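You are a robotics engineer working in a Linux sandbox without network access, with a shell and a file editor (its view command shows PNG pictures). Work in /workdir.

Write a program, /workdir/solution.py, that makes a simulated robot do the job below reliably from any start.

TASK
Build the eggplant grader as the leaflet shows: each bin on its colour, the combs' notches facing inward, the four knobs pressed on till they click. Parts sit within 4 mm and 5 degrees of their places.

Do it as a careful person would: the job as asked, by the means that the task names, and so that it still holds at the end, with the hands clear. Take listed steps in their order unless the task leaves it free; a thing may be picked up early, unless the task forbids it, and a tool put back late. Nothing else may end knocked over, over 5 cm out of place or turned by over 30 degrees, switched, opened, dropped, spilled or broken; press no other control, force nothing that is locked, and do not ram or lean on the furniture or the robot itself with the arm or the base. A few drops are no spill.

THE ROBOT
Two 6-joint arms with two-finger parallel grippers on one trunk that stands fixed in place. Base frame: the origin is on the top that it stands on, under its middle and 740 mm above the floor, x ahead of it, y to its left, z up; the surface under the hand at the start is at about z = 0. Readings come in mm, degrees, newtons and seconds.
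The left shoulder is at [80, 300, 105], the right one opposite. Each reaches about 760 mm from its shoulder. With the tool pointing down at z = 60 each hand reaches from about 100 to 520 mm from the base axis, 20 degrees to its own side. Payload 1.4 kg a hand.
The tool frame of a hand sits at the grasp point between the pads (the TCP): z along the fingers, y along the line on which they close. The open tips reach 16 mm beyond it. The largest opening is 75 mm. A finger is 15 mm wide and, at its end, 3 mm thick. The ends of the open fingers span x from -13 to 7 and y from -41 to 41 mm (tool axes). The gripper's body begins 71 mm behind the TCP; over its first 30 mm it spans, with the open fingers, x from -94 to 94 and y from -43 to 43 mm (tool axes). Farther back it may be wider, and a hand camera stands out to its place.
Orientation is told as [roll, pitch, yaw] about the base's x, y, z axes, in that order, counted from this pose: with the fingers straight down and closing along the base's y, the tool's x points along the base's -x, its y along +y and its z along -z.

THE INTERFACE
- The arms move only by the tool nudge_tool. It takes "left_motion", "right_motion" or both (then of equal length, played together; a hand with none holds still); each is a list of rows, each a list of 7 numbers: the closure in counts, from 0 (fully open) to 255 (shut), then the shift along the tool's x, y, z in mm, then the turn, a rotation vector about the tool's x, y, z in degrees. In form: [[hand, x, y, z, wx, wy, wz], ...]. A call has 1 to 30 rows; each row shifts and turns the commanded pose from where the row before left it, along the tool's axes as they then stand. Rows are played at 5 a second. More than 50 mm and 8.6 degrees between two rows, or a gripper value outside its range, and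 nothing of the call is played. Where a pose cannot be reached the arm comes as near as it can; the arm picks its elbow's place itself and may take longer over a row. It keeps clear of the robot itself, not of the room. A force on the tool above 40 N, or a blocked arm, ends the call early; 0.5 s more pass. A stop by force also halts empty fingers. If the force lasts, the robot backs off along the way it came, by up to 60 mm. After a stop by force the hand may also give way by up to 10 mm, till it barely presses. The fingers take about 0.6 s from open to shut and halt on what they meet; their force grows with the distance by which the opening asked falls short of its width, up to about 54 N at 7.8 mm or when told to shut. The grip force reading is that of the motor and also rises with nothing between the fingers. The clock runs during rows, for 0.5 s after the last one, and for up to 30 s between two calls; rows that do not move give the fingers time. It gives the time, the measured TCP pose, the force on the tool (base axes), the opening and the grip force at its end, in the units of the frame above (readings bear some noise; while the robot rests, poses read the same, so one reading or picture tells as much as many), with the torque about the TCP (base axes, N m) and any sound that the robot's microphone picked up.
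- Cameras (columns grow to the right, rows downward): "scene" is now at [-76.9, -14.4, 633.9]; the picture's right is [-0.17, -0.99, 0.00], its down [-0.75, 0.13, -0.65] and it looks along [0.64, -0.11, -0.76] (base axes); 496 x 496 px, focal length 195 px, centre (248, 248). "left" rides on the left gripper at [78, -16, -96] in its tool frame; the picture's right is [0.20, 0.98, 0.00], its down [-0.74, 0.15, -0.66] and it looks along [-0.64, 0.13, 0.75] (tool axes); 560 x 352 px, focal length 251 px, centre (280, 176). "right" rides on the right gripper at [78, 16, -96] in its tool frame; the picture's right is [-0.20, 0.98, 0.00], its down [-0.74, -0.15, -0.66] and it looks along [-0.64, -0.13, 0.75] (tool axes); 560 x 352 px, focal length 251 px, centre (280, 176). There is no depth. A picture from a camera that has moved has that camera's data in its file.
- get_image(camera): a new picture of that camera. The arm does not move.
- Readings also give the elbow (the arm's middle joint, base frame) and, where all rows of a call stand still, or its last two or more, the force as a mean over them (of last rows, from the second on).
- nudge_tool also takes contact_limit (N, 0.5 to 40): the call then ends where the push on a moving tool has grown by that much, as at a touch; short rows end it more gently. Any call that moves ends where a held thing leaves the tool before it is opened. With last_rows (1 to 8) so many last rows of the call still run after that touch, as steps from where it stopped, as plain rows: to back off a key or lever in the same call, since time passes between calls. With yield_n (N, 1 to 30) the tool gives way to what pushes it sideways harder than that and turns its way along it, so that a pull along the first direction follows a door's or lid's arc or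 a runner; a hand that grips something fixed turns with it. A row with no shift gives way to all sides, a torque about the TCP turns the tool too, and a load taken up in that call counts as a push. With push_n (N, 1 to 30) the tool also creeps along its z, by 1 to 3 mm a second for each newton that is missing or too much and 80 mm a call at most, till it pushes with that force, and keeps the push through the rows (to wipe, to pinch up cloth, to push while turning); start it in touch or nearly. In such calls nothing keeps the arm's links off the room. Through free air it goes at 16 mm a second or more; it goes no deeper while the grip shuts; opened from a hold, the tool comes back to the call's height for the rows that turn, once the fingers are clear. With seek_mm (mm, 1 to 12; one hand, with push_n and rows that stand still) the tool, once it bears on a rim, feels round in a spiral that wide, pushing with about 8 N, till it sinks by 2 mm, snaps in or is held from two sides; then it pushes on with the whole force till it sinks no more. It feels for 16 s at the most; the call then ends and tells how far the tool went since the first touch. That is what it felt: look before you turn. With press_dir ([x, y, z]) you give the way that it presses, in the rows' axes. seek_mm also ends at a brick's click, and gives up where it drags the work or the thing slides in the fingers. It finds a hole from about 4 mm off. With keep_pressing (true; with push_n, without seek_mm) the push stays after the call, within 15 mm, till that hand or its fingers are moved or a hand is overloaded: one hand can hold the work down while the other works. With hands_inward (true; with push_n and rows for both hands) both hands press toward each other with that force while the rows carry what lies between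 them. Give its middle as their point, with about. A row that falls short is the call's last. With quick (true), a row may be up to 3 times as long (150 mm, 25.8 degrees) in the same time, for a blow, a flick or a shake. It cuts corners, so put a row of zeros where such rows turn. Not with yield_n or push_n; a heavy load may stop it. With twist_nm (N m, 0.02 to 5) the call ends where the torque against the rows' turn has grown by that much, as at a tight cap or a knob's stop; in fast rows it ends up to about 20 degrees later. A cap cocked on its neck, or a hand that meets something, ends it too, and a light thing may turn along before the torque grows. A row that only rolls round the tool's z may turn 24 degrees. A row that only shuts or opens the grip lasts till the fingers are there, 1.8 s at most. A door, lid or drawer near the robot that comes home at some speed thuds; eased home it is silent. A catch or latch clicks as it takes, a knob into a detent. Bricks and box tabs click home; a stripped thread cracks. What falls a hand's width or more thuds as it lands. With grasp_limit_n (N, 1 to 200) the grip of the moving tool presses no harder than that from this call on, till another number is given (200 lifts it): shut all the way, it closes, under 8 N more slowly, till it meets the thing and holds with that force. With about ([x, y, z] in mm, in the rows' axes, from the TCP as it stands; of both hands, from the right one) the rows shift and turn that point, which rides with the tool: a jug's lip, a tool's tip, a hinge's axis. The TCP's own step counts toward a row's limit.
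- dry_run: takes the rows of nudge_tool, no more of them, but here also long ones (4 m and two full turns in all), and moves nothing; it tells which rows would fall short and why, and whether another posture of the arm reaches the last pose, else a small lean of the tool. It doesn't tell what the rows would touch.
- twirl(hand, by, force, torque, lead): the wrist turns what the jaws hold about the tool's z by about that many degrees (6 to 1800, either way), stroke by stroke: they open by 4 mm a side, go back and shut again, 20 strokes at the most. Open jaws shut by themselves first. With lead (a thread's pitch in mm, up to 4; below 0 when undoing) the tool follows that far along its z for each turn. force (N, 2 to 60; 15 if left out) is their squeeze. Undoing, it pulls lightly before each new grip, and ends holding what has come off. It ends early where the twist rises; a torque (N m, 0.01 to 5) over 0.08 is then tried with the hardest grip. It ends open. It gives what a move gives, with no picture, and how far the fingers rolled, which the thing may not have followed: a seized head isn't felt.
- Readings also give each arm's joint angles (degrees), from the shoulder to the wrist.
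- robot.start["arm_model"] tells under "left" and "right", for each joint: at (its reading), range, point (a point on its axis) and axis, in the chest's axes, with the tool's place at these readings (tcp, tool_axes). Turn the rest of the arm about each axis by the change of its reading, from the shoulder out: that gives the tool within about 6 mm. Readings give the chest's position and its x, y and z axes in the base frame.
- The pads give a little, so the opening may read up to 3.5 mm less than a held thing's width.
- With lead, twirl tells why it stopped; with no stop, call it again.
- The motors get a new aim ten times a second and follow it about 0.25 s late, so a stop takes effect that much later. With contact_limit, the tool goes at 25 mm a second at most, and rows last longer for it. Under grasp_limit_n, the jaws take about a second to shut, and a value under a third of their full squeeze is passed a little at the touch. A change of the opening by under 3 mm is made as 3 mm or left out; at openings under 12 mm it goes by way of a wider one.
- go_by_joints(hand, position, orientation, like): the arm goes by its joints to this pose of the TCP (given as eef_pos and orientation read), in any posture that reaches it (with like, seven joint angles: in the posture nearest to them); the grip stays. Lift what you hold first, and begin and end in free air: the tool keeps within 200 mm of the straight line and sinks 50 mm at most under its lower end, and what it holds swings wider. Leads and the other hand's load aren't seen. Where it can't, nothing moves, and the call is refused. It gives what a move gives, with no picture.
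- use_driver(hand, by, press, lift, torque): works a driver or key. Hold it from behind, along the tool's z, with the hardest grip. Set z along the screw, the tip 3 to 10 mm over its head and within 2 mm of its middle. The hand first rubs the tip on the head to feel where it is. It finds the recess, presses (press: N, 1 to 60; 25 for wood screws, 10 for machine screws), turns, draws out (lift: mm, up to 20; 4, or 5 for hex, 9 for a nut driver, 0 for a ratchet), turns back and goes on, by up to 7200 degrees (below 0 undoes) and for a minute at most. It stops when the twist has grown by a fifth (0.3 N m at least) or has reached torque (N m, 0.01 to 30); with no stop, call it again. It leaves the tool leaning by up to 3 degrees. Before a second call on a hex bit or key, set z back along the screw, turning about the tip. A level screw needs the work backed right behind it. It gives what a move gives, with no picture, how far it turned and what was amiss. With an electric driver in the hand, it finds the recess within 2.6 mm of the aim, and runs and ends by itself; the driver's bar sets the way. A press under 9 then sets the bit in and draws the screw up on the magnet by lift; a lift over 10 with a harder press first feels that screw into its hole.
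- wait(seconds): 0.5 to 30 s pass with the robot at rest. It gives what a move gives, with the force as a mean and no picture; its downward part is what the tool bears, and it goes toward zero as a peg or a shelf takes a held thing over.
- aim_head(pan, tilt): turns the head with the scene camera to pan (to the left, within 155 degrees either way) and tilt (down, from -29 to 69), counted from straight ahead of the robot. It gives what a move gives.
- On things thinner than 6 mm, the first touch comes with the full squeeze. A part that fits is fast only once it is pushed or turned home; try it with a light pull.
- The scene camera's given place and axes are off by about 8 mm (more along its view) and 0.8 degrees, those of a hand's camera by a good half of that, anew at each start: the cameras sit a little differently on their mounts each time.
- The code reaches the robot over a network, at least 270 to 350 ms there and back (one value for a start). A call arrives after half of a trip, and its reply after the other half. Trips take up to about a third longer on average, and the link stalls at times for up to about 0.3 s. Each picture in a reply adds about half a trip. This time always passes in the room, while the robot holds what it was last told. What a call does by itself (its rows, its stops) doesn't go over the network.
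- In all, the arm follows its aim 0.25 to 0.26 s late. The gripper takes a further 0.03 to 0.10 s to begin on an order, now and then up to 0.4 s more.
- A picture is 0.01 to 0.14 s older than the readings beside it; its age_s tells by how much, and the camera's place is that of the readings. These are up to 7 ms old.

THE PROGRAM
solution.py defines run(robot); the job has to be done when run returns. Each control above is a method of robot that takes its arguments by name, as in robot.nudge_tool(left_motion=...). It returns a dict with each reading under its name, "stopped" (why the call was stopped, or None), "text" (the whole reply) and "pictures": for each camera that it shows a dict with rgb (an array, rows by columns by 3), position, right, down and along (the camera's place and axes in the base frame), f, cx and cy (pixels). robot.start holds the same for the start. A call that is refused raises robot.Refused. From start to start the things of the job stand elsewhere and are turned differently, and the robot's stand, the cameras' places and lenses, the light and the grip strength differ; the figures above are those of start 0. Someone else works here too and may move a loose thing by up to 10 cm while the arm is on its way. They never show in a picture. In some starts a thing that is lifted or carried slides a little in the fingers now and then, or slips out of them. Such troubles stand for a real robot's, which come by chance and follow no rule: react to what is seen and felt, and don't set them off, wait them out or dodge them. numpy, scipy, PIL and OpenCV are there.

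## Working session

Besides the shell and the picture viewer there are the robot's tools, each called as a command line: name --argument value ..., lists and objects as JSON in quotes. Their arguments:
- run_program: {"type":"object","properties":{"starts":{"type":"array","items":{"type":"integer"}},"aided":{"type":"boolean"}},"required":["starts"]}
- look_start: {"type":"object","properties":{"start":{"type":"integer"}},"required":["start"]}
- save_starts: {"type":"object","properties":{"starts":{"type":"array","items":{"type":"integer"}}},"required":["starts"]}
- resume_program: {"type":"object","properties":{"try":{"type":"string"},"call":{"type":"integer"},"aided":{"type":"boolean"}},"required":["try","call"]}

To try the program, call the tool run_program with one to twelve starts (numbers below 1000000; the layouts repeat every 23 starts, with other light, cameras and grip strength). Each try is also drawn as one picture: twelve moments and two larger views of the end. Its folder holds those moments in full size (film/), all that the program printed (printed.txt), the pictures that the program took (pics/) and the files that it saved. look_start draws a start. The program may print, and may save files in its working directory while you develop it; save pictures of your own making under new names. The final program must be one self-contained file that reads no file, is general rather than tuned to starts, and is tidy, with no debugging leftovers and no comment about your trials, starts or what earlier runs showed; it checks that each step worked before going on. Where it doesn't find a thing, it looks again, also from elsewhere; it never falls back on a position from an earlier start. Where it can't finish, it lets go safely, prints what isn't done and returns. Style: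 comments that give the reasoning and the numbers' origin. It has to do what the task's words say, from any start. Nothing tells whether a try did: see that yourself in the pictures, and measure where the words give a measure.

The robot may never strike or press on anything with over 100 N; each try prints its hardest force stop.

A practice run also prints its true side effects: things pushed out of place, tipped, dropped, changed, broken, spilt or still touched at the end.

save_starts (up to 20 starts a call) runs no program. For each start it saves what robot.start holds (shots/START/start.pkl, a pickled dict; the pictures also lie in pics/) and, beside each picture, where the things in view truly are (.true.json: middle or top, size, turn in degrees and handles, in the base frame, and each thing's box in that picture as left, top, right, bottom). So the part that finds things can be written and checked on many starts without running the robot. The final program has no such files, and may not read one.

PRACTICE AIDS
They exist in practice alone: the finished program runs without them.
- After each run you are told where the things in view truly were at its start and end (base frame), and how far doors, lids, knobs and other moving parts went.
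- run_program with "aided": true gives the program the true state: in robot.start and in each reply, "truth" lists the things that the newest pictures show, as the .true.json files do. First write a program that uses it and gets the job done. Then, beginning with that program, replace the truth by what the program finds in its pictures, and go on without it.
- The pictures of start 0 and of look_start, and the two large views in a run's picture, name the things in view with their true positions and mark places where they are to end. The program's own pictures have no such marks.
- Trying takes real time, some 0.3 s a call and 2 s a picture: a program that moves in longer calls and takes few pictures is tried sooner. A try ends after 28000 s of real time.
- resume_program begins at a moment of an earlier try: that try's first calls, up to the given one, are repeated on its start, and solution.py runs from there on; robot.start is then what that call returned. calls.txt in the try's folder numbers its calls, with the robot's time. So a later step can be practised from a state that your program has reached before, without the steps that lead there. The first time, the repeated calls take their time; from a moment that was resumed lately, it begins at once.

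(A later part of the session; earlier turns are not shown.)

```bash
cd /workdir && cat dev/p10_kin.py dev/p20_shapes.py
```

```text
from functools import lru_cache

import numpy as np
import cv2
from scipy.ndimage import gaussian_filter1d
from scipy.optimize import least_squares
from scipy.spatial import ConvexHull
from scipy.spatial.transform import Rotation

# ---------------------------------------------------------------------------
# Poses (4 x 4 matrices, mm) and the arms' kinematics
# ---------------------------------------------------------------------------

DOWN = np.diag([-1.0, 1.0, -1.0])      # the tool's axes at orientation [0, 0, 0]
UP = np.array([0.0, 0.0, 1.0])
HANDS = ("left", "right")


def rot(axis, degrees):
    """Rotation matrix about "x", "y", "z" or a unit vector."""
    if isinstance(axis, str):
        axis = np.eye(3)["xyz".index(axis)]
    return Rotation.from_rotvec(np.asarray(axis, float) * np.radians(degrees)).as_matrix()


def pose(p=(0, 0, 0), R=None):
    T = np.eye(4)
    T[:3, 3] = p
    if R is not None:
        T[:3, :3] = R
    return T


def flat(x, y, yaw, z=0.0):
    """Pose of a thing that stands level."""
    return pose((x, y, z), rot("z", yaw))


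def inv(T):
    return pose(-T[:3, :3].T @ T[:3, 3], T[:3, :3].T)


def apply(T, points):
    return np.asarray(points, float) @ T[:3, :3].T + T[:3, 3]


def shifted(T, d):
    """T moved by d along the axes of the frame that T is given in."""
    return pose(T[:3, 3] + d, T[:3, :3])


def rotvec(R):
    """Rotation vector in degrees."""
    return np.degrees(Rotation.from_matrix(R).as_rotvec())


def turn(v):
    """Rotation matrix of a rotation vector in degrees."""
    return Rotation.from_rotvec(np.radians(v)).as_matrix()


def twist(v):
    """Pose from a shift (mm) and a rotation vector (degrees)."""
    return pose(v[:3], turn(v[3:6]))


def untwist(T):
    return np.r_[T[:3, 3], rotvec(T[:3, :3])]


def gap(A, B):
    """Distance (mm) and angle (degrees) between two poses."""
    return np.linalg.norm(A[:3, 3] - B[:3, 3]), np.linalg.norm(rotvec(A[:3, :3].T @ B[:3, :3]))


def blend(A, B, s):
    """The pose a share s of the straight way from A to B."""
    R = A[:3, :3] @ turn(s * rotvec(A[:3, :3].T @ B[:3, :3]))
    return pose(A[:3, 3] + s * (B[:3, 3] - A[:3, 3]), R)


def yaw_of(T):
    return np.degrees(np.arctan2(T[1, 0], T[0, 0]))


def wrap(a, period=360.0):
    return (a + period / 2) % period - period / 2


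def unit(v):
    return v / np.maximum(np.linalg.norm(v, axis=-1, keepdims=True), 1e-12)


def tool_pose(p, yaw=0.0, lean=0.0, roll=0.0):
    """Tool at p whose fingers lean forward by lean, forward being the direction yaw."""
    return pose(p, rot("z", yaw) @ rot("y", -lean) @ rot("x", roll) @ DOWN)


# Link lengths and ranges from robot.start["arm_model"].  Joint angles are kept as the right arm
# reads them; the left arm reads joints 1, 5 and 6 mirrored.
ARM_AXIS = {"left": np.array([60.0, 300.0, 0.0]), "right": np.array([60.0, -300.0, 0.0])}
SHOULDER = (20.0, 105.0)               # out from the arm's upright axis, and height
UPPER_ARM = 264.0
FOREARM = np.hypot(245.0, 60.0)
FOREARM_KINK = np.degrees(np.arctan2(60.0, 245.0))
WRIST_DROP = 74.0                      # joint 4 to where joints 5 and 6 cross
WRIST_TO_TCP = np.array([44.0, 0.0, 166.3])
Q_LOW = np.array([-140.0, -88.0, 2.0, -88.0, 2.0, -118.0])
Q_HIGH = np.array([140.0, 118.0, 175.0, 88.0, 178.0, 118.0])


def read_joints(reading, hand):
    q = np.array(reading[hand + "_joint angles"], float)[[0, 1, 3, 4, 5, 6]]
    if hand == "left":
        q = q * [-1, 1, 1, 1, -1, -1] + [0, 0, 0, 0, 180, 0]
    return q


def _turns(axis, degrees):
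    """Rotation matrices about a coordinate axis (0, 1, 2) for an array of angles."""
    a = np.radians(np.asarray(degrees, float))
    R = np.zeros(a.shape + (3, 3))
    i, j = (axis + 1) % 3, (axis + 2) % 3
    R[..., axis, axis] = 1
    R[..., i, i] = R[..., j, j] = np.cos(a)
    R[..., j, i] = np.sin(a)
    R[..., i, j] = -np.sin(a)
    return R


def chain(hand, q):
    """Tool pose, a point on each joint's axis and each axis, for joint angles (..., 6)."""
    q = np.asarray(q, float)
    R1 = _turns(2, q[..., 0])
    R2 = R1 @ _turns(1, q[..., 1])
    R3 = R2 @ _turns(1, q[..., 2] - 90)
    R4 = R3 @ _turns(1, q[..., 3] - 90)
    R5 = R4 @ _turns(0, 90 - q[..., 4])
    R6 = R5 @ _turns(2, -q[..., 5]) @ DOWN
    foot = ARM_AXIS[hand] + 0 * R1[..., 0]
    shoulder = foot + R1 @ np.array([SHOULDER[0], 0, SHOULDER[1]])
    elbow = shoulder + R2[..., 2] * UPPER_ARM
    wrist = elbow + R3 @ np.array([245.0, 0, 60.0])
    cross = wrist - R4[..., 2] * WRIST_DROP
    T = np.zeros(q.shape[:-1] + (4, 4))
    T[..., :3, :3] = R6
    T[..., :3, 3] = cross + R6 @ WRIST_TO_TCP
    T[..., 3, 3] = 1
    points = np.stack([foot, shoulder, elbow, wrist, cross, cross], -2)
    axes = np.stack([R1[..., 2], R1[..., 1], R1[..., 1], R1[..., 1], -R4[..., 0], -R5[..., 2]], -2)
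    return T, points, axes


def fk(hand, q):
    return chain(hand, q)[0]


def ik(hand, T):
    """Joint angles (elbow up) for tool poses (..., 4, 4); NaN where the arm is too short."""
    R = T[..., :3, :3]
    cross = T[..., :3, 3] - R @ WRIST_TO_TCP - ARM_AXIS[hand]
    q1 = np.degrees(np.arctan2(cross[..., 1], cross[..., 0]))
    M = _turns(2, -q1) @ R @ DOWN      # = Ry(pitch) Rx(90 - q5) Rz(-q6)
    q5 = 90 + np.degrees(np.arcsin(np.clip(M[..., 1, 2], -1, 1)))
    pitch = np.arctan2(M[..., 0, 2], M[..., 2, 2])
    q6 = -np.degrees(np.arctan2(M[..., 1, 0], M[..., 1, 1]))
    out = np.hypot(cross[..., 0], cross[..., 1]) + WRIST_DROP * np.sin(pitch) - SHOULDER[0]
    up = cross[..., 2] + WRIST_DROP * np.cos(pitch) - SHOULDER[1]
    span = np.hypot(out, up)
    with np.errstate(invalid="ignore"):
        bend = np.arccos((span ** 2 - UPPER_ARM ** 2 - FOREARM ** 2) / (2 * UPPER_ARM * FOREARM))
    q2 = np.degrees(np.arctan2(out, up)
                    - np.arctan2(FOREARM * np.sin(bend), UPPER_ARM + FOREARM * np.cos(bend)))
    q3 = np.degrees(bend) + FOREARM_KINK
    q4 = 180 + np.degrees(pitch) - q2 - q3
    return np.stack([q1, q2, q3, q4, q5, q6], -1)


def joint_room(q):
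    """Degrees left to the nearest joint stop, or to a stretched elbow; -99 if out of reach."""
    low = np.maximum(Q_LOW, [-140, -50, FOREARM_KINK + 14, -88, 20, -118])
    high = np.minimum(Q_HIGH, [140, 100, 165, 88, 160, 118])
    return np.nan_to_num(np.minimum(q - low, high - q).min(-1), nan=-99.0)


def read_pose(reading, hand):
    R = Rotation.from_euler("xyz", reading[hand + "_orientation"], degrees=True).as_matrix()
    return pose(reading[hand + "_eef_pos"], R @ DOWN)


# ---------------------------------------------------------------------------
# Shapes: convex solids that hide and collide, and edges to find in pictures
# ---------------------------------------------------------------------------

MAX_PLANES = 12
PAINTS = ("table", "wood", "yellow", "orange", "red", "blue", "green", "white", "black",
          "steel", "brown", "robot")
PAINT = {name: i for i, name in enumerate(PAINTS)}


def hull_planes(corners):
    """Outward planes (n, d; n.x + d <= 0 inside) of a convex solid."""
    planes = ConvexHull(corners).equations
    same = np.abs(planes[:, None] - planes[None]).max(-1) < 1e-5
    return planes[~np.tril(same, -1).any(1)]


def box_corners(x, y, z):
    return np.array([(a, b, c) for a in x for b in y for c in z], float)


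def ring(centre, radius, count=10):
    """Points of a level circle."""
    a = np.arange(count) * 2 * np.pi / count
    return np.asarray(centre, float) + radius * np.c_[np.cos(a), np.sin(a), 0 * a]


class Shape:
    """A rigid part in its own axes."""

    def __init__(self):
        self.corners = []
        self.planes = np.zeros((0, MAX_PLANES, 4))
        self.paints = []
        self.edges = []          # (from, to)
        self.rounds = []         # cylinders, whose outline depends on the view: (from, to, radius)

    def solid(self, corners, paint):
        planes = hull_planes(corners)
        planes = planes[np.arange(MAX_PLANES) % len(planes)]
        self.corners.append(np.asarray(corners, float))
        self.planes = np.concatenate([self.planes, planes[None]])
        self.paints.append(PAINT[paint])

    def line(self, points, closed=False):
        points = np.asarray(points, float)
        for i in range(len(points) - (not closed)):
            self.edges.append((points[i], points[(i + 1) % len(points)]))

    def rectangle(self, x, y, z):
        self.line([(x[0], y[0], z), (x[1], y[0], z), (x[1], y[1], z), (x[0], y[1], z)], closed=True)

    def uprights(self, x, y, z):
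        for a in x:
            for b in y:
                self.line([(a, b, z[0]), (a, b, z[1])])

    def box(self, x, y, z, paint):
        self.solid(box_corners(x, y, z), paint)

    def post(self, x, y, z, radius, paint):
        """Upright cylinder."""
        self.solid(np.r_[ring((x, y, z[0]), radius), ring((x, y, z[1]), radius)], paint)
        self.rounds.append((np.array([x, y, z[0]], float), np.array([x, y, z[1]], float), radius))

    def outline(self, eye):
        """All edges as seen from eye (in the shape's axes), as an array (n, 2, 3)."""
        edges = list(self.edges)
        for a, b, radius in self.rounds:
            axis = unit(b - a)
            to_eye = eye - a - axis * np.dot(eye - a, axis)
            c = min(radius / max(np.linalg.norm(to_eye), 1e-6), 1.0)
            to_eye = unit(to_eye)
            for side in (-1, 1):
                off = radius * (c * to_eye + side * np.sqrt(1 - c * c) * np.cross(axis, to_eye))
                edges.append((a + off, b + off))
        return np.array(edges).reshape(-1, 2, 3)


def cast(bodies, rays):
    """First hit of rays from the origin on bodies [(shape, pose)].

    Gives the ray parameter, the paint, the face's normal and the body's number (-1: none).
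    """
    depth = np.full(len(rays), np.inf)
    paint = np.zeros(len(rays), int)
    normal = np.zeros((len(rays), 3))
    owner = np.full(len(rays), -1)
    directions = unit(rays)
    for number, (shape, T) in enumerate(bodies):
        for corners, planes, colour in zip(shape.corners, shape.planes, shape.paints):
            corners = apply(T, corners)
            towards = unit(corners.mean(0))
            cone = (unit(corners) @ towards).min()
            near = np.nonzero(directions @ towards >= (cone if cone > 0 else -1))[0]
            if not len(near):
                continue
            n = planes[:, :3] @ T[:3, :3].T
            slope = rays[near] @ n.T
            t = (n @ T[:3, 3] - planes[:, 3]) / np.where(np.abs(slope) < 1e-9, 1e-9, slope)
            entries = np.where(slope < 0, t, -np.inf)
            enter = entries.max(1)
            hit = (enter < np.where(slope >= 0, t, np.inf).min(1)) & (enter > 0) & (enter < depth[near])
            rows = near[hit]
            depth[rows], paint[rows], owner[rows] = enter[hit], colour, number
            normal[rows] = n[entries[hit].argmax(1)]
    return depth, paint, normal, owner
```

```bash
cd /workdir && cat dev/p25_parts.py dev/p30_vision.py dev/load.py
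```

```text
# ---------------------------------------------------------------------------
# The gripper and the parts.  Sizes in mm, measured from close pictures.
# ---------------------------------------------------------------------------

# Where each hand's camera should sit (shift, rotation vector), from the interface's description
CAMERA_MOUNT = {"left": twist(np.array([78.3, -16.2, -96.4, -34.4, -27.97, 74.73])),
                "right": twist(np.array([78.3, 16.2, -96.6, -29.56, -36.26, 96.8]))}
FULL_OPENING = 75.0
TIP = 14.5                   # the fingers end this far beyond the TCP


@lru_cache(maxsize=200)
def gripper_shape(opening):
    """Two fins, straight on the camera's side (+x), and the body."""
    shape = Shape()
    for side in (-1, 1):
        def at(x, out, z):
            return np.array([x, side * (opening / 2 + out), z])

        tip_in, tip_out, tip_back = at(6.1, -0.3, TIP), at(6.1, 2.6, TIP), at(-5.4, -0.3, TIP)
        knee_in, knee_out, knee_back = at(6.2, 1.25, -12.2), at(6.2, 7.3, -12.2), at(-32.2, 1.25, -12.2)
        root_in, root_out, root_back = at(6.4, 3.45, -50), at(6.4, 22.8, -50), at(-77, 3.45, -50)
        shape.solid([tip_in, tip_out, tip_back, knee_in, knee_out, knee_back], "robot")
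        shape.solid([knee_in, knee_out, knee_back, root_in, root_out, root_back], "robot")
        shape.box((-94, 7), (root_in[1], root_out[1] + side), (-75, -50), "robot")
        shape.line([root_in, knee_in, tip_in, tip_out, knee_out, 0.1 * knee_out + 0.9 * root_out])
        shape.line([tip_in, tip_back, knee_back])
    shape.box((-94, 12), (-45, 45), (-100, -60), "robot")
    return shape


# ---------------------------------------------------------------------------
# Pictures: colours, edges, and fitting shapes to them
# ---------------------------------------------------------------------------

# A colour is told by log(R/G) and log(B/G) against the grey of the room.  Light and shade change
# how far out it lies there, but hardly its direction.
# paint: (direction in degrees, its spread, least and greatest distance from grey)
HUES = {"wood": (-60, 11, 0.22, 0.75), "yellow": (-82, 8, 0.65, 9), "orange": (-51, 9, 0.68, 9),
        "red": (-8, 15, 0.45, 9), "blue": (130, 22, 0.3, 9), "green": (-146, 20, 0.3, 9),
        "brown": (-50, 25, 0.1, 0.6)}
GREY_REACH = 0.2             # greys lie within this distance of the room's grey


def ramp(x, low, high):
    return np.clip((x - low) / (high - low), 0.0, 1.0)


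class Picture:
    """A picture with its camera."""

    def __init__(self, data):
        self.rgb = np.asarray(data["rgb"], np.float32)
        self.height, self.width = self.rgb.shape[:2]
        self.f = data["f"]
        self.centre = np.array([data["cx"], data["cy"]]) - 0.5      # pixel middles are at halves
        axes = np.array([data["right"], data["down"], data["along"]]).T
        self.camera = pose(data["position"], Rotation.from_matrix(axes).as_matrix())
        pixels = self.rgb[::3, ::3].reshape(-1, 3)
        level = pixels.max(1)
        greys = pixels[(np.ptp(pixels, axis=1) < 0.22 * level) & (level > 70) & (level < 235)]
        grey = np.median(greys if len(greys) > 200 else pixels, axis=0)
        self.balance = grey[1] / grey
        self.grey = grey[1]

    def project(self, points):
        """Pixels of points given in the camera's axes."""
        return self.centre + self.f * points[..., :2] / np.maximum(points[..., 2:], 1e-3)

    def rays(self, pixels):
        pixels = np.asarray(pixels, float)
        return np.concatenate([(pixels - self.centre) / self.f, np.ones_like(pixels[..., :1])], -1)

    def inside(self, pixels, border=2):
        return ((pixels >= border) & (pixels <= [self.width - 1 - border, self.height - 1 - border])).all(-1)

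    def colours(self, pixels):
        flat_pixels = pixels.reshape(len(pixels), -1, 2).astype(np.float32)
        values = cv2.remap(self.rgb, flat_pixels[..., 0], flat_pixels[..., 1], cv2.INTER_CUBIC,
                           borderMode=cv2.BORDER_REPLICATE)
        return np.maximum(values, 0).reshape(pixels.shape[:-1] + (3,))

    def like(self, paint, colours=None):
        """How well colours (default: all pixels) fit a paint, from 0 to 1."""
        c = (self.rgb if colours is None else colours) * self.balance + 4.0
        a, b = np.log(c[..., 0] / c[..., 1]), np.log(c[..., 2] / c[..., 1])
        strength = np.hypot(a, b)
        if paint in HUES:
            hue, spread, least, most = HUES[paint]
            off = wrap(np.degrees(np.arctan2(b, a)) - hue) / spread
            return (np.exp(-0.5 * off ** 4) * ramp(strength, 0.7 * least, 1.1 * least)
                    * ramp(strength, 1.3 * most, 0.95 * most))
        fit = ramp(strength, 1.7 * GREY_REACH, 0.8 * GREY_REACH)
        light = c[..., 1] / self.grey
        if paint in ("black", "robot"):
            return fit * ramp(light, 0.95, 0.65)
        return fit * ramp(light, 0.25, 0.45)


class Matches:
    """Points on the edges of bodies, each with the picture's edges that it may be."""

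    SPACING = 5.0                # pixels between points along an edge
    CHOICES = 3

    def __init__(self, picture, bodies, wanted, reach):
        """bodies: [(shape, pose in the camera)]; wanted: numbers of those whose edges count."""
        self.picture = picture
        self._sample(bodies, wanted)
        self._drop_hidden(bodies)
        self._search(reach)

    def _keep(self, rows):
        for name in ("body", "edge", "share", "local", "points", "pixels", "across"):
            setattr(self, name, getattr(self, name)[rows])

    def _sample(self, bodies, wanted):
        pic, columns = self.picture, []
        for number in wanted:
            shape, T = bodies[number]
            edges = shape.outline(inv(T)[:3, 3])
            ends = apply(T, edges)
            # Steps that look equally long from where each edge is nearest
            nearest = np.maximum(ends[..., 2].min(1), 0.5 * ends[..., 2].mean(1)).clip(40)
            length = np.linalg.norm(ends[:, 1] - ends[:, 0], axis=1) * pic.f / nearest
            on_screen = np.linalg.norm(np.diff(pic.project(ends), axis=1)[:, 0], axis=1)
            counts = np.maximum(np.minimum(length, on_screen) / self.SPACING, 1).astype(int)
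            edge = np.repeat(np.arange(len(edges)), counts)
            share = (np.arange(len(edge)) - np.repeat(np.cumsum(counts) - counts, counts) + 0.5) / counts[edge]
            step = edges[edge, 1] - edges[edge, 0]
            local = edges[edge, 0] + share[:, None] * step
            columns.append((np.full(len(edge), number), edge, share, local, apply(T, local),
                            apply(T, local + 0.1 * unit(step))))
        self.body, self.edge, self.share, self.local, self.points, ahead = map(np.concatenate, zip(*columns))
        self.pixels = pic.project(self.points)
        along = unit(pic.project(ahead) - self.pixels)
        self.across = np.c_[-along[:, 1], along[:, 0]]
        self._keep((self.points[:, 2] > 20) & pic.inside(self.pixels, 4))

    def _drop_hidden(self, bodies):
        """Keep points in plain view where the paint, the face or the depth changes across the edge."""
        n = len(self.pixels)
        offsets = np.array([0.0, -1.2, 1.2, -4.0, 4.0])
        rays = self.picture.rays(self.pixels + offsets[:, None, None] * self.across)
        depth, paint, normal, owner = (v.reshape((5, n) + v.shape[1:]) for v in cast(bodies, rays.reshape(-1, 3)))
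        z = self.points[:, 2]
        in_view = depth[0] > z - 1.5 - 0.004 * z
        # Something else in front and close by may lie a little off where it is believed to be.
        in_view &= ~((owner[1:] != self.body) & (depth[1:] < z - 15)).any(0)
        with np.errstate(invalid="ignore"):
            changes = ((paint[1] != paint[2]) | ((normal[1] * normal[2]).sum(1) < 0.85)
                       | (np.abs(depth[1] - depth[2]) > 25))
        rows = in_view & changes & ((owner[1] == self.body) | (owner[2] == self.body))
        self.sides = paint[1:3, rows]
        self._keep(rows)

    def _search(self, reach):
        """Find the steps in colour across each point, and rate them by the colours on both sides."""
        pic, n = self.picture, len(self.pixels)
        self.found = np.zeros((n, self.CHOICES))
        self.quality = np.zeros((n, self.CHOICES))
        if n == 0:
            return
        s = np.arange(-reach - 4, reach + 4.01, 0.5)
        along = np.c_[self.across[:, 1], -self.across[:, 0]]
        grid = (self.pixels[:, None, None] + s[None, :, None, None] * self.across[:, None, None]
                + np.array([-1.6, -0.8, 0, 0.8, 1.6])[None, None, :, None] * along[:, None, None])
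        profile = pic.colours(grid).mean(2)
        slope = np.linalg.norm(gaussian_filter1d(profile, 1.5, axis=1, order=1), axis=2) * 2
        smooth = gaussian_filter1d(profile, 1.2, axis=1)
        side = [np.roll(smooth, 4, 1), np.roll(smooth, -4, 1)]        # 2 px before and beyond
        fits = np.ones((2, 2) + slope.shape)                          # [paint's side, colour's side]
        for k in range(2):
            for number in np.unique(self.sides[k]):
                rows = self.sides[k] == number
                for j in range(2):
                    fits[k, j, rows] = pic.like(PAINTS[number], side[j][rows])
        # What is believed to be table may be any other thing in the room.
        floor = np.where(self.sides == PAINT["table"], 0.3, 0.05)[..., None]
        rating = np.maximum(fits[0, 0], floor[0]) * np.maximum(fits[1, 1], floor[1])
        vivid = np.isin(self.sides, [PAINT[p] for p in HUES if p != "brown"])
        differ = self.sides[0] != self.sides[1]
        for k in range(2):
            rows = differ & vivid[k]
            rating[rows] *= 1 - 0.9 * fits[k, 1 - k, rows]
        dark = np.isin(self.sides, [PAINT["black"], PAINT["robot"]])
        rising = np.sign(side[1].sum(2) - side[0].sum(2))
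        rating[rising * (dark[0].astype(int) - dark[1])[:, None] < 0] *= 0.1
        contrast = slope / (smooth.mean(2) + 40)
        rating *= ramp(contrast, 0.012, 0.1)
        left, right = np.roll(slope, 1, 1), np.roll(slope, -1, 1)
        peak = (slope > left) & (slope >= right) & (np.abs(s) <= reach) & pic.inside(grid[:, :, 2])
        place = s + 0.25 * (right - left) / np.maximum(2 * slope - left - right, 1e-6)
        rating = np.where(peak, rating, 0)
        best = np.argsort(-rating, axis=1)[:, :self.CHOICES]
        self.quality = np.take_along_axis(rating, best, 1)
        self.found = np.take_along_axis(np.where(peak, place, 0), best, 1)

    def offsets(self, poses):
        """How far across its edge each point has moved with the bodies at these poses (pixels)."""
        T = np.asarray(poses)[self.body]
        points = np.einsum("nij,nj->ni", T[:, :3, :3], self.local) + T[:, :3, 3]
        return ((self.picture.project(points) - self.pixels) * self.across).sum(1)

    def assign(self, offsets, blur):
        """The likeliest offset of each point, and how sure it is that it has found its edge."""
        odds = self.quality * np.exp(-0.5 * ((self.found - offsets[:, None]) / blur) ** 2)
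        total = odds.sum(1)
        return (odds * self.found).sum(1) / np.maximum(total, 1e-12), total / (total + 0.08)


# (how far to search, then the blur of each round), in pixels
WIDE = ((24, (12, 9, 7, 5, 4)), (10, (4, 3, 2.2, 1.6)), (4, (1.4, 1.0, 0.8, 0.8)))
NEAR = WIDE[1:]
FINE = WIDE[2:]
EDGE_NOISE = 0.8                 # pixels; more than a point's scatter, as neighbours err alike


class Fit:
    """Parameters x that lay bodies on the edges in one or more pictures.

    views: [(picture, shapes, numbers of the wanted ones)]; place(x): for each view, the poses of
    its shapes in the camera; prior(x): what is known beforehand, as errors over their spreads.
    """

    def __init__(self, views, place, x, prior, schedule):
        x = np.array(x, float)
        for reach, blurs in schedule:
            matches = [Matches(pic, list(zip(shapes, poses)), wanted, reach)
                       for (pic, shapes, wanted), poses in zip(views, place(x))]

            def offsets(x):
                return [m.offsets(poses) for m, poses in zip(matches, place(x))]

            J = jacobian(lambda x: np.concatenate(offsets(x)), x)
            P = jacobian(prior, x)
            for blur in blurs:
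                now = offsets(x)
                aim, sure = map(np.concatenate, zip(*[m.assign(o, blur) for m, o in zip(matches, now)]))
                weight = sure / max(EDGE_NOISE, 0.6 * blur) ** 2
                H = J.T @ (J * weight[:, None]) + P.T @ P
                x = x + np.linalg.solve(H, J.T @ (weight * (aim - np.concatenate(now))) - P.T @ prior(x))
        self.x, self.cov, self.matches = x, np.linalg.inv(H), matches
        self.sure = [m.assign(o, 1.0)[1] for m, o in zip(matches, offsets(x))]
        self.strain = float(np.sum(prior(x) ** 2))

    def support(self, body=None):
        """How many points (of that body) were in view, and how many of them lie on an edge."""
        sure = np.concatenate([s if body is None else s[m.body == body] for s, m in zip(self.sure, self.matches)])
        return len(sure), float(sure.sum())


def jacobian(function, x, step=1e-3):
    y = function(x)
    return np.array([(function(x + step * e) - y) / step for e in np.eye(len(x))]).T
import glob,pickle,json,sys,time
for f in sorted(glob.glob('/workdir/dev/p[0-9]*.py')): exec(compile(open(f).read(),f,'exec'))
np.set_printoptions(precision=2,suppress=True,linewidth=190)
def grid(im,x0,y0,sc,step,sy=1):
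    h,w=im.shape[:2]
    for x in np.arange(np.ceil(x0/step)*step,x0+w/sc,step):
        u=int((x-x0)*sc);cv2.line(im,(u,0),(u,8),(0,255,255),1);cv2.putText(im,'%d'%x,(u-10,20),0,0.35,(0,255,255),1)
        for y in np.arange(np.ceil(y0/step)*step,y0+h/sc,step): cv2.circle(im,(u,int((y-y0)*sc)),1,(0,255,255),-1)
    for y in np.arange(np.ceil(y0/step)*step,y0+h/sc,step):
        v=int((y-y0)*sc);cv2.putText(im,'%d'%(y*sy),(2,v+4),0,0.35,(0,255,255),1)
    return im
def rectify(pic,T,x,y,sc,step=10,gamma=1):
    """T: pose (in camera) of plane z=0"""
    X,Y=np.meshgrid(np.arange(x[0],x[1],1/sc),np.arange(y[0],y[1],1/sc))
    p=pic.project(apply(T,np.stack([X,Y,0*X],-1)))
    im=cv2.remap(pic.rgb,p[...,0].astype('f4'),p[...,1].astype('f4'),cv2.INTER_CUBIC)[...,::-1]
    im=(np.clip(im/255,0,1)**gamma*255).astype(np.uint8).copy()
    return grid(im,x[0],y[0],sc,step)
def hcat(ims,cols=99):
    h=max(i.shape[0] for i in ims);w=max(i.shape[1] for i in ims);cols=min(cols,len(ims))
    M=np.zeros(((len(ims)+cols-1)//cols*h,cols*w,3),np.uint8)
    for k,i in enumerate(ims): M[k//cols*h:k//cols*h+i.shape[0],k%cols*w:k%cols*w+i.shape[1]]=i
    return M
def draw(picture, bodies, wanted, scale=2, reach=4):
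    """Development only."""
    m = Matches(picture, bodies, wanted, reach)
    im = cv2.resize(picture.rgb[..., ::-1].astype(np.uint8), None, fx=scale, fy=scale, interpolation=cv2.INTER_CUBIC)
    aim, sure = m.assign(np.zeros(len(m.pixels)), 1.0)
    for p, a, w in zip(m.pixels, m.across, sure):
        t = np.array([a[1], -a[0]]) * 1.3
        ends = [tuple(np.round(((p + k * t + 0.5) * scale - 0.5) * 16).astype(int)) for k in (-1, 1)]
        cv2.line(im, *ends, (0, 255, 0) if w > 0.5 else (255, 0, 255), 1, cv2.LINE_AA, 4)
    return im

def fit_dims(views,build,dims,free,x,place,prior,schedule,dsig=5.0):
    """views: [(pic,wanted)]; build(dims,i)->shapes of view i; x: list of pose blocks; place(x,i)->poses; view i depends on blocks dep[i]"""
    dims=dict(dims);d0=np.array([dims[k] for k in free]);x=np.array(x,float);nd=len(free)
    for reach,blurs in schedule:
        built=build(dims);var=[build({**dims,k:dims[k]+0.01}) for k in free]
        P=place(x);Ms=[Matches(pic,list(zip(built[i],P[i])),w,reach) for i,(pic,w) in enumerate(views)]
        Jd=[]
        for i,m in enumerate(Ms):
            cols=np.zeros((len(m.body),nd));keep=m.local.copy();o0=m.offsets(P[i])
            for j in range(nd):
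                for b in views[i][1]:
                    E=var[j][i][b].outline(inv(P[i][b])[:3,3]);r=m.body==b
                    m.local[r]=E[m.edge[r],0]+m.share[r,None]*(E[m.edge[r],1]-E[m.edge[r],0])
                cols[:,j]=(m.offsets(P[i])-o0)/0.01
            m.local=keep;Jd.append(cols)
        offs=lambda x:[m.offsets(p) for m,p in zip(Ms,place(x))]
        J=np.hstack([jacobian(lambda x:np.concatenate(offs(x)),x),np.vstack(Jd)]);Pj=jacobian(prior,x)
        dd=np.zeros(nd);dc=np.array([dims[k] for k in free])
        for blur in blurs:
            now=[o+j@dd for o,j in zip(offs(x),Jd)]
            aim,sure=map(np.concatenate,zip(*[m.assign(o,blur) for m,o in zip(Ms,now)]))
            w=sure/max(.8,.6*blur)**2;r=aim-np.concatenate(now)
            H=J.T@(J*w[:,None]);g=J.T@(w*r);n=len(x)
            H[:n,:n]+=Pj.T@Pj;g[:n]-=Pj.T@prior(x);H[n:,n:]+=np.eye(nd)/dsig**2;g[n:]-=(dc+dd-d0)/dsig**2
            s=np.linalg.solve(H,g);x=x+s[:n];dd+=s[n:]
        for k,v in zip(free,dc+dd): dims[k]=float(v)
    sd=np.sqrt(np.diag(np.linalg.inv(H)))[n:]
    print('pts',len(r),'sure %.2f rms %.2f'%(sure.mean(),np.sqrt((sure*r*r).sum()/sure.sum())),' '.join('%s=%.2f(%.2f)'%(k,dims[k],e) for k,e in zip(free,sd)))
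    return dims,x
```

```bash
cd /workdir && cat dev/t_parts.py dev/t_base.py dev/t_base2.py dev/t_err2.py dev/x_arm.py; cat mont.py; ls v
```

```text
exec(open('dev/t_base.py').read().split("if __name__")[0])
A,bd=pickle.load(open('dev/A2.pkl','rb'))
def comb(d,k,paint):
    S=Shape();H=d[k+'H'];w=d['pw']/2;b=d['pb'];z=H-d['ph'];L=d['L'];t=d['t']
    ys=[-d[k+'2'],-d[k+'1'],d[k+'1'],d[k+'2']]
    S.box((-t,t),(-L,L),(0,z),paint);S.box((-t,b),(-L,L),(z,H),paint)
    cuts=[-L]+[y+s*w for y in ys for s in(-1,1)]+[L]
    for i in range(0,10,2):
        S.box((b,t),cuts[i:i+2],(z,H),paint);S.line([(t,cuts[i],H),(t,cuts[i+1],H)])
    S.line([(t,-L,H),(-t,-L,H),(-t,L,H),(t,L,H)]);S.uprights((-t,t),(-L,L),(0,H));S.rectangle((-t,t),(-L,L),0)
    for y in ys:
        S.line([(t,y-w,H),(b,y-w,H),(b,y+w,H),(t,y+w,H)]);S.line([(t,y-w,H),(t,y-w,z),(t,y+w,z),(t,y+w,H)])
    for s in(-1,1):
        S.post(0,s*d['py'],(H,H+d['pl']),d['pr'],'steel');S.line(ring((0,s*d['py'],H+d['pl']),d['pr']*.7,6),True)
    return S
def keeper(d):
    S=Shape();w=d['kw'];L=d['kL'];S.box((-w,w),(-L,L),(0,d['kh']),'black')
    S.rectangle((-w,w),(-L,L),0);S.rectangle((-w,w),(-L,L),d['kh']);S.uprights((-w,w),(-L,L),(0,d['kh']))
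    for s in(-1,1):
        c=(0,s*d['hy'],d['kh']);S.solid(np.r_[ring(c,d['hr']),ring(c,d['hr'])+[0,0,.1]],'robot');S.line(ring(c,d['hr'],10),True)
    return S
def rod(d):
    S=Shape();r=d['rr'];L=d['rL'];c=ring((0,0,0),r)
    S.solid([(x,p[0],p[1]) for p in c for x in(-L,L)],'steel');S.rounds.append((np.array([-L,0,0.]),np.array([L,0,0.]),r))
    for x in(-L,L): S.line([(x,p[0]*.9,p[1]*.9) for p in ring((0,0,0),r,8)],True)
    return S
def rack(d):
    S=Shape()
    for s in(-1,1):
        xs=(s*(d['ax']-d['aw']),s*(d['ax']+d['aw']));S.box(xs,(-d['al'],d['al']),(0,13),'brown')
        for i in range(5):
            y=(i-2)*d['ap'];ys=(y-d['ag'],y+d['ag']);S.box(xs,ys,(13,d['ah']),'brown');S.rectangle(xs,ys,d['ah'])
    S.box((-d['ax'],d['ax']),(-d['ak'],d['ak']),(0,4),'brown')
    return S
def holder(d):
    S=Shape();S.box((-50,50),(-d['ol'],d['ol']),(0,8),'brown');S.rectangle((-50,50),(-d['ol'],d['ol']),8)
    for s in(-1,1):
        ys=(s*d['o0'],s*d['o1'])
        for xs in[(-d['o3'],-d['o2']),(-d['o4'],d['o4']),(d['o2'],d['o3'])]:
            S.box(xs,ys,(8,22),'brown');S.rectangle(xs,ys,22)
    return S
def binS(d,paint):
    S=Shape();a,b,c,e,H,t=d['bw'],d['bl'],d['bw0'],d['bl0'],d['bH'],d['bt'];r=5
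    S.box((-c,c),(-e,e),(0,2),paint)
    for s in(-1,1):
        S.solid([(s*(x-k),q*y,z) for x,y,z in[(a,b-2,H),(c,e-2,0)] for k in(0,t) for q in(-1,1)],paint)
        S.solid([(q*x,s*(y-k),z) for x,y,z in[(a-2,b,H),(c-2,e,0)] for k in(0,t) for q in(-1,1)],paint)
        for x,y,z in[(a,b,H),(c,e,0),(a-t,b-t,H)]:
            S.line([(s*x,-y+r,z),(s*x,y-r,z)]);S.line([(-x+r,s*y,z),(x-r,s*y,z)])
    return S
def knob(d):
    S=Shape();S.post(0,0,(0,d['nh']),d['nr'],'red');S.line(ring((0,0,0),d['nr']*1.02,12),True);S.line(ring((0,0,d['nh']),d['nr']*1.02,12),True);return S
dims=dict(tH=101,sH=77,t1=14,t2=42,s1=26,s2=78,pw=14,pb=-4,ph=12,L=104,t=8,py=94,pl=27,pr=3,kw=8,kL=104,kh=14,hy=94,hr=4,rr=5,rL=143,ax=86,aw=6,al=70,ap=31,ag=8,ah=18,ak=15,ol=90,o0=62,o1=76,o2=36,o3=46,o4=18,bw=28,bl=75.5,bw0=25,bl0=72.5,bH=40,bt=1.5,nr=9.5,nh=16)
Bs=base(bd)
def shapes(d): return [Bs,comb(d,'t','green'),comb(d,'s','white'),holder(d),keeper(d),keeper(d),rack(d)]+[rod(d)]*4+[binS(d,'yellow'),binS(d,'orange'),knob(d),knob(d)]
O=[flat(216,4,91,2),flat(273,282,-81,8),flat(280,229,99,8),flat(276,256,-81),flat(330,343,-90),flat(276,400,86),flat(616,331.5,65)]+[flat(x,y,65,18) for x,y in[(574,351),(602,338),(630,325),(658,312)]]+[flat(266,-319,-82),flat(282,-214,-87),flat(460,-264,0),flat(410,-200,0)]
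if len(sys.argv)>1:
    idx=list(range(59,71))+[81,83,85]
    D=shapes(dims);rng=np.random.default_rng(0);out=[]
    for i in idx:
        P=A[i];h=P['cam'];q=ik(h,P['p'].camera@inv(CAMERA_MOUNT[h]))
        C=fk(h,q+([2.3,4.3,-3.3,5,-.9,1.9] if h=='left' else [-.5,-.44,.75,-.74,0,3.6]))@inv(P['grip'])
        best=None
        for t in range(6):
            F=Fit([(P['p'],D+[gripper_shape(75.)],[0,1,2,4,5,7,8,9,10,11,12,13])],lambda x:[[inv(C@twist(x))@o for o in O]+[P['grip']]],rng.normal(size=6)*[3,3,3,1,1,1]*(t>0),lambda x:x/[6,6,6,2,2,2],WIDE)
            if best is None or F.support()[1]>best.support()[1]: best=F
        print(i,best.support(),best.x);P['C']=C@twist(best.x)
    pickle.dump((A,bd),open('dev/A3.pkl','wb'))
    dr=lambda i:draw(A[i]['p'],[(s,inv(A[i]['C'])@o) for s,o in zip(D,O)]+[(gripper_shape(75.),A[i]['grip'])],range(1,14),3)
    cv2.imwrite('v/a.png',hcat([dr(61)[0:480,400:1400],dr(68)[0:480,0:1000]]))
exec(open('dev/load.py').read())
COL=['yellow','orange','red','blue']
def base(d,fine=True):
    S=Shape();T=d['T']
    S.box((-163,163),(-114,114),(0,T),'wood');S.rectangle((-163,163),(-114,114),T)
    for i,c in enumerate(COL):
        x=(i-1.5)*d['P']
        for xs,ys in [((x-d['fw'],x+d['fw']),(d['f0'],d['f1'])),((x-d['lw'],x+d['lw']),(d['l0'],d['l1']))]:
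            S.box(xs,ys,(T,T+0.2),c);S.rectangle(xs,ys,T+0.2)
    for x in (-d['P'],0,d['P']):
        S.box((x-d['rw'],x+d['rw']),(-d['ry'],d['ry']),(T,d['rz']),'wood')
    for s in (-1,1):
        S.box((-d['bx'],d['bx']),(s*d['b0'],s*d['b1']),(T,d['bz']),'wood')
        if fine: S.rectangle((-d['bx'],d['bx']),(s*d['b0'],s*d['b1']),d['bz'])
        for k in (-1,1):
            sec=[(d['g'],T),(d['g'],d['zc']),(d['gc'],d['zt']),(d['go'],d['zt']),(d['go'],T)]
            S.solid([(s*d['XC']+k*a,y,z) for a,z in sec for y in(-d['yl'],d['yl'])],'wood')
            if fine:
                for a,z in sec[1:4]: S.line([(s*d['XC']+k*a,y,z) for y in(-d['yl'],d['yl'])])
                for y in(-d['yl'],d['yl']): S.line([(s*d['XC']+k*a,y,z) for a,z in sec])
            sec=[(d['s0'],T),(d['s0'],d['sz']),(d['sc'],d['st']),(d['s1'],d['st']),(d['s1'],T)]
            S.solid([(s*d['XC']+x,k*a,z) for a,z in sec for x in(-d['sx'],d['sx'])],'wood')
            if fine:
                for a,z in sec[1:4]: S.line([(s*d['XC']+x,k*a,z) for x in(-d['sx'],d['sx'])])
                for x in(-d['sx'],d['sx']): S.line([(s*d['XC']+x,k*a,z) for a,z in sec])
    return S
dims=dict(T=10,P=60,fw=24.5,f0=-69,f1=69,lw=27,l0=-109,l1=-85,rw=1.5,ry=77,rz=14,bx=121,b0=77,b1=82,bz=14,XC=141,g=9,zc=28,gc=12,go=17,zt=32,yl=83,s0=105,sz=24,sc=108,st=28,s1=113,sx=11)
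def load_run(run,B):
    LOG,PICS=pickle.load(open(f'runs/{run}/data.pkl','rb'))
    out=[];mount={}
    for P in PICS:
        if P['cam']=='scene': continue
        P['p']=Picture(P['pic']);out.append(P)
    for h in HANDS:
        PP=[P for P in out if P['cam']==h][:5]
        best=None
        for st in [(0,0,0),(0,0,6),(0,0,-6)]:
            F=Fit([(P['p'],[gripper_shape(P['width'])],[0]) for P in PP],lambda x:[[inv(CAMERA_MOUNT[h]@twist(x))] for P in PP],[*st,0,0,0],lambda x:x/[3,3,6,.5,.5,.5],WIDE)
            if best is None or F.support()[1]>best.support()[1]: best=F
        mount[h]=best.x
    for P in out: P['mount']=twist(mount[P['cam']]);P['grip']=inv(CAMERA_MOUNT[P['cam']]@P['mount']);P['run']=run;P['B']=B
    return out
if __name__=='__main__' and len(sys.argv)>1:
    A=load_run('005_start0',flat(340,-113,-90))+load_run('007_start9',flat(216,4,91))
    S=base(dims,False);good=[]
    rng=np.random.default_rng(0)
    for i,P in enumerate(A):
        C=P['p'].camera@P['mount'];best=None
        pl=lambda x:[[inv(C@twist(x))@P['B'],P['grip']]]
        sh=[S,gripper_shape(P['width'])]
        if len(Matches(P['p'],list(zip(sh,pl(np.zeros(6))[0])),[0],4).body)<120: continue
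        for t in range(6):
            F=Fit([(P['p'],sh,[0])],pl,rng.normal(size=6)*[4,4,4,1.5,1.5,1.5]*(t>0),lambda x:x/[10,10,10,4,4,4],WIDE)
            if best is None or F.support()[1]>best.support()[1]: best=F
        n,k=best.support();print(i,P['cam'],n,'%.2f'%(k/max(n,1)),best.x,end=' | ' if i%2 else '\n')
        if k>0.45*n and k>70: P['C']=C@twist(best.x);good.append(i)
    pickle.dump(A,open('dev/A.pkl','wb'))
exec(open('dev/t_base.py').read())
A=pickle.load(open('dev/A.pkl','rb'))
G=[P for i,P in enumerate(A) if 'C' in P and i not in (27,62,82,84)]
views=[(P['p'],[0]) for P in G]
def place(x): return [[inv(P['C']@twist(v))@P['B'],P['grip']] for P,v in zip(G,x.reshape(-1,6))]
x=np.zeros(6*len(G));prior=lambda x:(x.reshape(-1,6)/[10,10,10,4,4,4]).ravel()
def build(fine):
    def f(d):
        S=base(d,fine);return [[S,gripper_shape(75.0)]]*len(G)
    return f
dims,x=fit_dims(views,build(False),dims,['P','fw','f0','f1','lw','l0','l1'],x,place,prior,NEAR)
dims,x=fit_dims(views,build(False),dims,['P','fw','f0','f1','lw','l0','l1'],x,place,prior,NEAR)
for it in range(3):
  dims,x=fit_dims(views,build(True),dims,['P','fw','f0','f1','lw','l0','l1','bx','b0','b1','bz','XC','g','zc','gc','go','zt','yl','s0','sz','sc','st','s1','sx'],x,place,prior,NEAR)
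for P,v in zip(G,x.reshape(-1,6)): P['C']=P['C']@twist(v)
pickle.dump((A,dims),open('dev/A2.pkl','wb'))
S=base(dims)
cv2.imwrite('v/a.png',hcat([draw(A[i]['p'],[(S,inv(A[i]['C'])@A[i]['B']),(gripper_shape(75.),A[i]['grip'])],[0],3)[y:y+500,x:x+900] for i,x,y in [(12,300,50),(10,200,0),(79,300,0),(77,300,50)]],2))
exec(open('dev/load.py').read())
A,dims=pickle.load(open('dev/A2.pkl','rb'))
for run in ['005_start0','007_start9']:
  G=[P for i,P in enumerate(A) if 'C' in P and i not in (27,62,82,84,16) and P['cam']=='right' and P['run']==run]
  D=[]
  for P in G:
    Tt=P['B']@pose((0,0,2))@inv(P['B'])@P['C']@P['grip'];Tr=P['p'].camera@inv(CAMERA_MOUNT['right']);D.append((ik('right',Tr),Tt))
  def mom(q):
    T,pts,ax=chain('right',q)
    com=[(pts[1]+pts[2])/2,(pts[2]+pts[3])/2,pts[3],apply(T,(-44,0,-110))];m=[1.4,1.0,.5,.9];first=[1,2,3,5]
    return np.array([sum(mm*np.cross(c-pts[j],[0,0,-9.81e-3])@ax[j] for c,mm,f in zip(com,m,first) if j<=f) for j in range(6)])
  M=[mom(q) for q,_ in D]
  for name,sig in [('joints',[2]*6+[1e-3]*6+[1e-3]*6),('tool',[1e-3]*6+[5]*3+[3]*3+[1e-3]*6),('j+t',[2]*6+[5]*3+[3]*3+[1e-3]*6),('j+sag',[2]*6+[1e-3]*6+[.5]*6),('t+sag',[1e-3]*6+[5]*3+[3]*3+[.5]*6),('all',[2]*6+[5]*3+[3]*3+[.5]*6)]:
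    sig=np.array(sig+[.5,.5,.3])
    def res(x,raw=False):
        B=G[0]['B'];W=B@flat(*x[18:21])@inv(B)
        r=np.array([untwist(inv(fk('right',q+x[:6]+x[12:18]*m)@twist(x[6:12]))@W@T) for (q,T),m in zip(D,M)])
        return r if raw else np.r_[(r/[.7,.7,.7,.2,.2,.2]).ravel(),x/sig]
    s=least_squares(res,np.zeros(21),x_scale=sig);print(run,name,res(s.x,True).std(0),s.x.round(2)[sig>.01])
import pickle
np.set_printoptions(precision=2,suppress=True,linewidth=200)
LOG=[];PICS=[]
class XArm:
    def __init__(s,robot,hand):
        s.r=robot;s.h=hand;s.last=robot.start;s.grip=0
        s.cmd=read_pose(s.last,hand)
    def note(s,tag):
        q=read_joints(s.last,s.h);qc=ik(s.h,s.cmd)
        LOG.append(dict(tag=tag,h=s.h,q=q,qc=qc,T=read_pose(s.last,s.h),cmd=s.cmd.copy(),F=s.last[s.h+'_wrist_force'],tq=s.last[s.h+'_ft_torque']))
        print(tag,s.h,'q',q,'q-qc',ik(s.h,read_pose(s.last,s.h))-qc,'dp',read_pose(s.last,s.h)[:3,3]-s.cmd[:3,3],'F',s.last[s.h+'_wrist_force'],s.last['stopped'],'REACH' if 'out of reach' in s.last['text'] else '')
    def jump(s,T):
        o=Rotation.from_matrix(T[:3,:3]@DOWN).as_euler('xyz',degrees=True)
        s.last=s.r.go_by_joints(hand=s.h,position=T[:3,3].tolist(),orientation=o.tolist());s.cmd=T;s.note('jump')
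    def move(s,T,still=0,step=40,**kw):
        q0=ik(s.h,s.cmd);q1=ik(s.h,T)
        if joint_room(q1)<1: print('skip',T[:3,3],q1);return False
        d,a=gap(s.cmd,T)
        n=max(1,int(np.ceil(max(d/step,a/6,abs(q1-q0).max()/7))))
        while max(max(g[0]/step,g[1]/8) for g in [gap(fk(s.h,q0+(q1-q0)*i/n),fk(s.h,q0+(q1-q0)*(i+1)/n)) for i in range(n)])>1: n+=1
        rows=[];P=s.cmd
        for i in range(1,n+1):
            N=fk(s.h,q0+(q1-q0)*i/n)
            rows.append([s.grip,*map(float,untwist(inv(P)@N))]);P=N
        rows+=[[s.grip,0,0,0,0,0,0]]*still
        for k in range(0,len(rows),30):
            s.last=s.r.nudge_tool(**{s.h+'_motion':rows[k:k+30]},**kw)
        s.cmd=T;s.note('move');return True
    def pic(s,cam=None):
        r=s.r.get_image(camera=cam or s.h)
        PICS.append(dict(cam=cam or s.h,pic=r['pictures'][cam or s.h],q=read_joints(s.last,s.h),T=read_pose(s.last,s.h),truth=r.get('truth'),width=s.last[s.h+'_width']))
    def see(s,T):
        if s.move(T): s.pic()
def dump():
    pickle.dump((LOG,PICS),open('data.pkl','wb'))
CAM={'left':twist(np.array([78.3,-16,-96.3,-34.5,-27.9,74.7])),'right':twist(np.array([78,16,-96.5,-29.6,-36.2,96.8]))}
def view_q(h,target,dist,az,el,zmin,pix=(280,100),ylim=None):
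    """camera at target+dist*(az,el), target at pixel pix"""
    best=None
    target=np.array(target,float)
    rng=np.random.default_rng(0)
    n=6000
    A=np.radians(az+rng.normal(size=n)*15);E=np.radians(np.minimum(el+rng.normal(size=n)*10,90));D=dist*np.exp(rng.normal(size=n)*0.15)
    d=np.c_[np.cos(A)*np.cos(E),np.sin(A)*np.cos(E),np.sin(E)]
    d0=np.array([np.cos(np.radians(az))*np.cos(np.radians(el)),np.sin(np.radians(az))*np.cos(np.radians(el)),np.sin(np.radians(el))])
    ray=unit(np.array([(pix[0]-280)/251,(pix[1]-176)/251,1]))
    ax=np.cross(ray,-d);ang=np.arccos(np.clip(-d@ray,-1,1))
    Rm=Rotation.from_rotvec(-d*rng.uniform(-np.pi,np.pi,n)[:,None]).as_matrix()@Rotation.from_rotvec(unit(ax)*ang[:,None]).as_matrix()
    T=np.tile(np.eye(4),(n,1,1));T[:,:3,:3]=Rm;T[:,:3,3]=target+d*D[:,None]
    T=T@inv(CAM[h]);q=ik(h,T)
    ok=(joint_room(q)>4)&(T[:,2,3]>zmin)&(T[:,2,2]<-0.3)&(q[:,2]<125)&((T@CAM[h])[:,2,3]>zmin+30)&(abs(q[:,0])<80)&(T[:,0,3]<520)
    c=np.degrees(np.arccos(np.clip(d@d0,-1,1)))+60*abs(np.log(D/dist))+abs(q[:,5])*0.03
    c[~ok]=1e9
    if not ok.any(): return None
    return T[np.nanargmin(c)]
import sys,cv2,numpy as np
# usage: mont.py out cols scale files...
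out=sys.argv[1];cols=int(sys.argv[2]);sc=float(sys.argv[3]);fs=sys.argv[4:]
ims=[]
for f in fs:
    crop=None
    if '@' in f:
        f,c=f.split('@');crop=list(map(int,c.split(',')))
    im=cv2.imread(f)
    if crop: im=im[crop[1]:crop[3],crop[0]:crop[2]]
    im=cv2.resize(im,None,fx=sc,fy=sc,interpolation=cv2.INTER_CUBIC if sc>1 else cv2.INTER_AREA)
    cv2.putText(im,'/'.join(f.split('/')[-3:]).replace('pics/','').replace('.png',''),(3,12),0,0.42,(0,255,255),1)
    ims.append(im)
h=max(i.shape[0] for i in ims);w=max(i.shape[1] for i in ims)
rows=(len(ims)+cols-1)//cols
M=np.zeros((rows*h,cols*w,3),np.uint8)
for k,i in enumerate(ims): M[k//cols*h:k//cols*h+i.shape[0],k%cols*w:k%cols*w+i.shape[1]]=i
cv2.imwrite(out,M)
a.png
b.png
```

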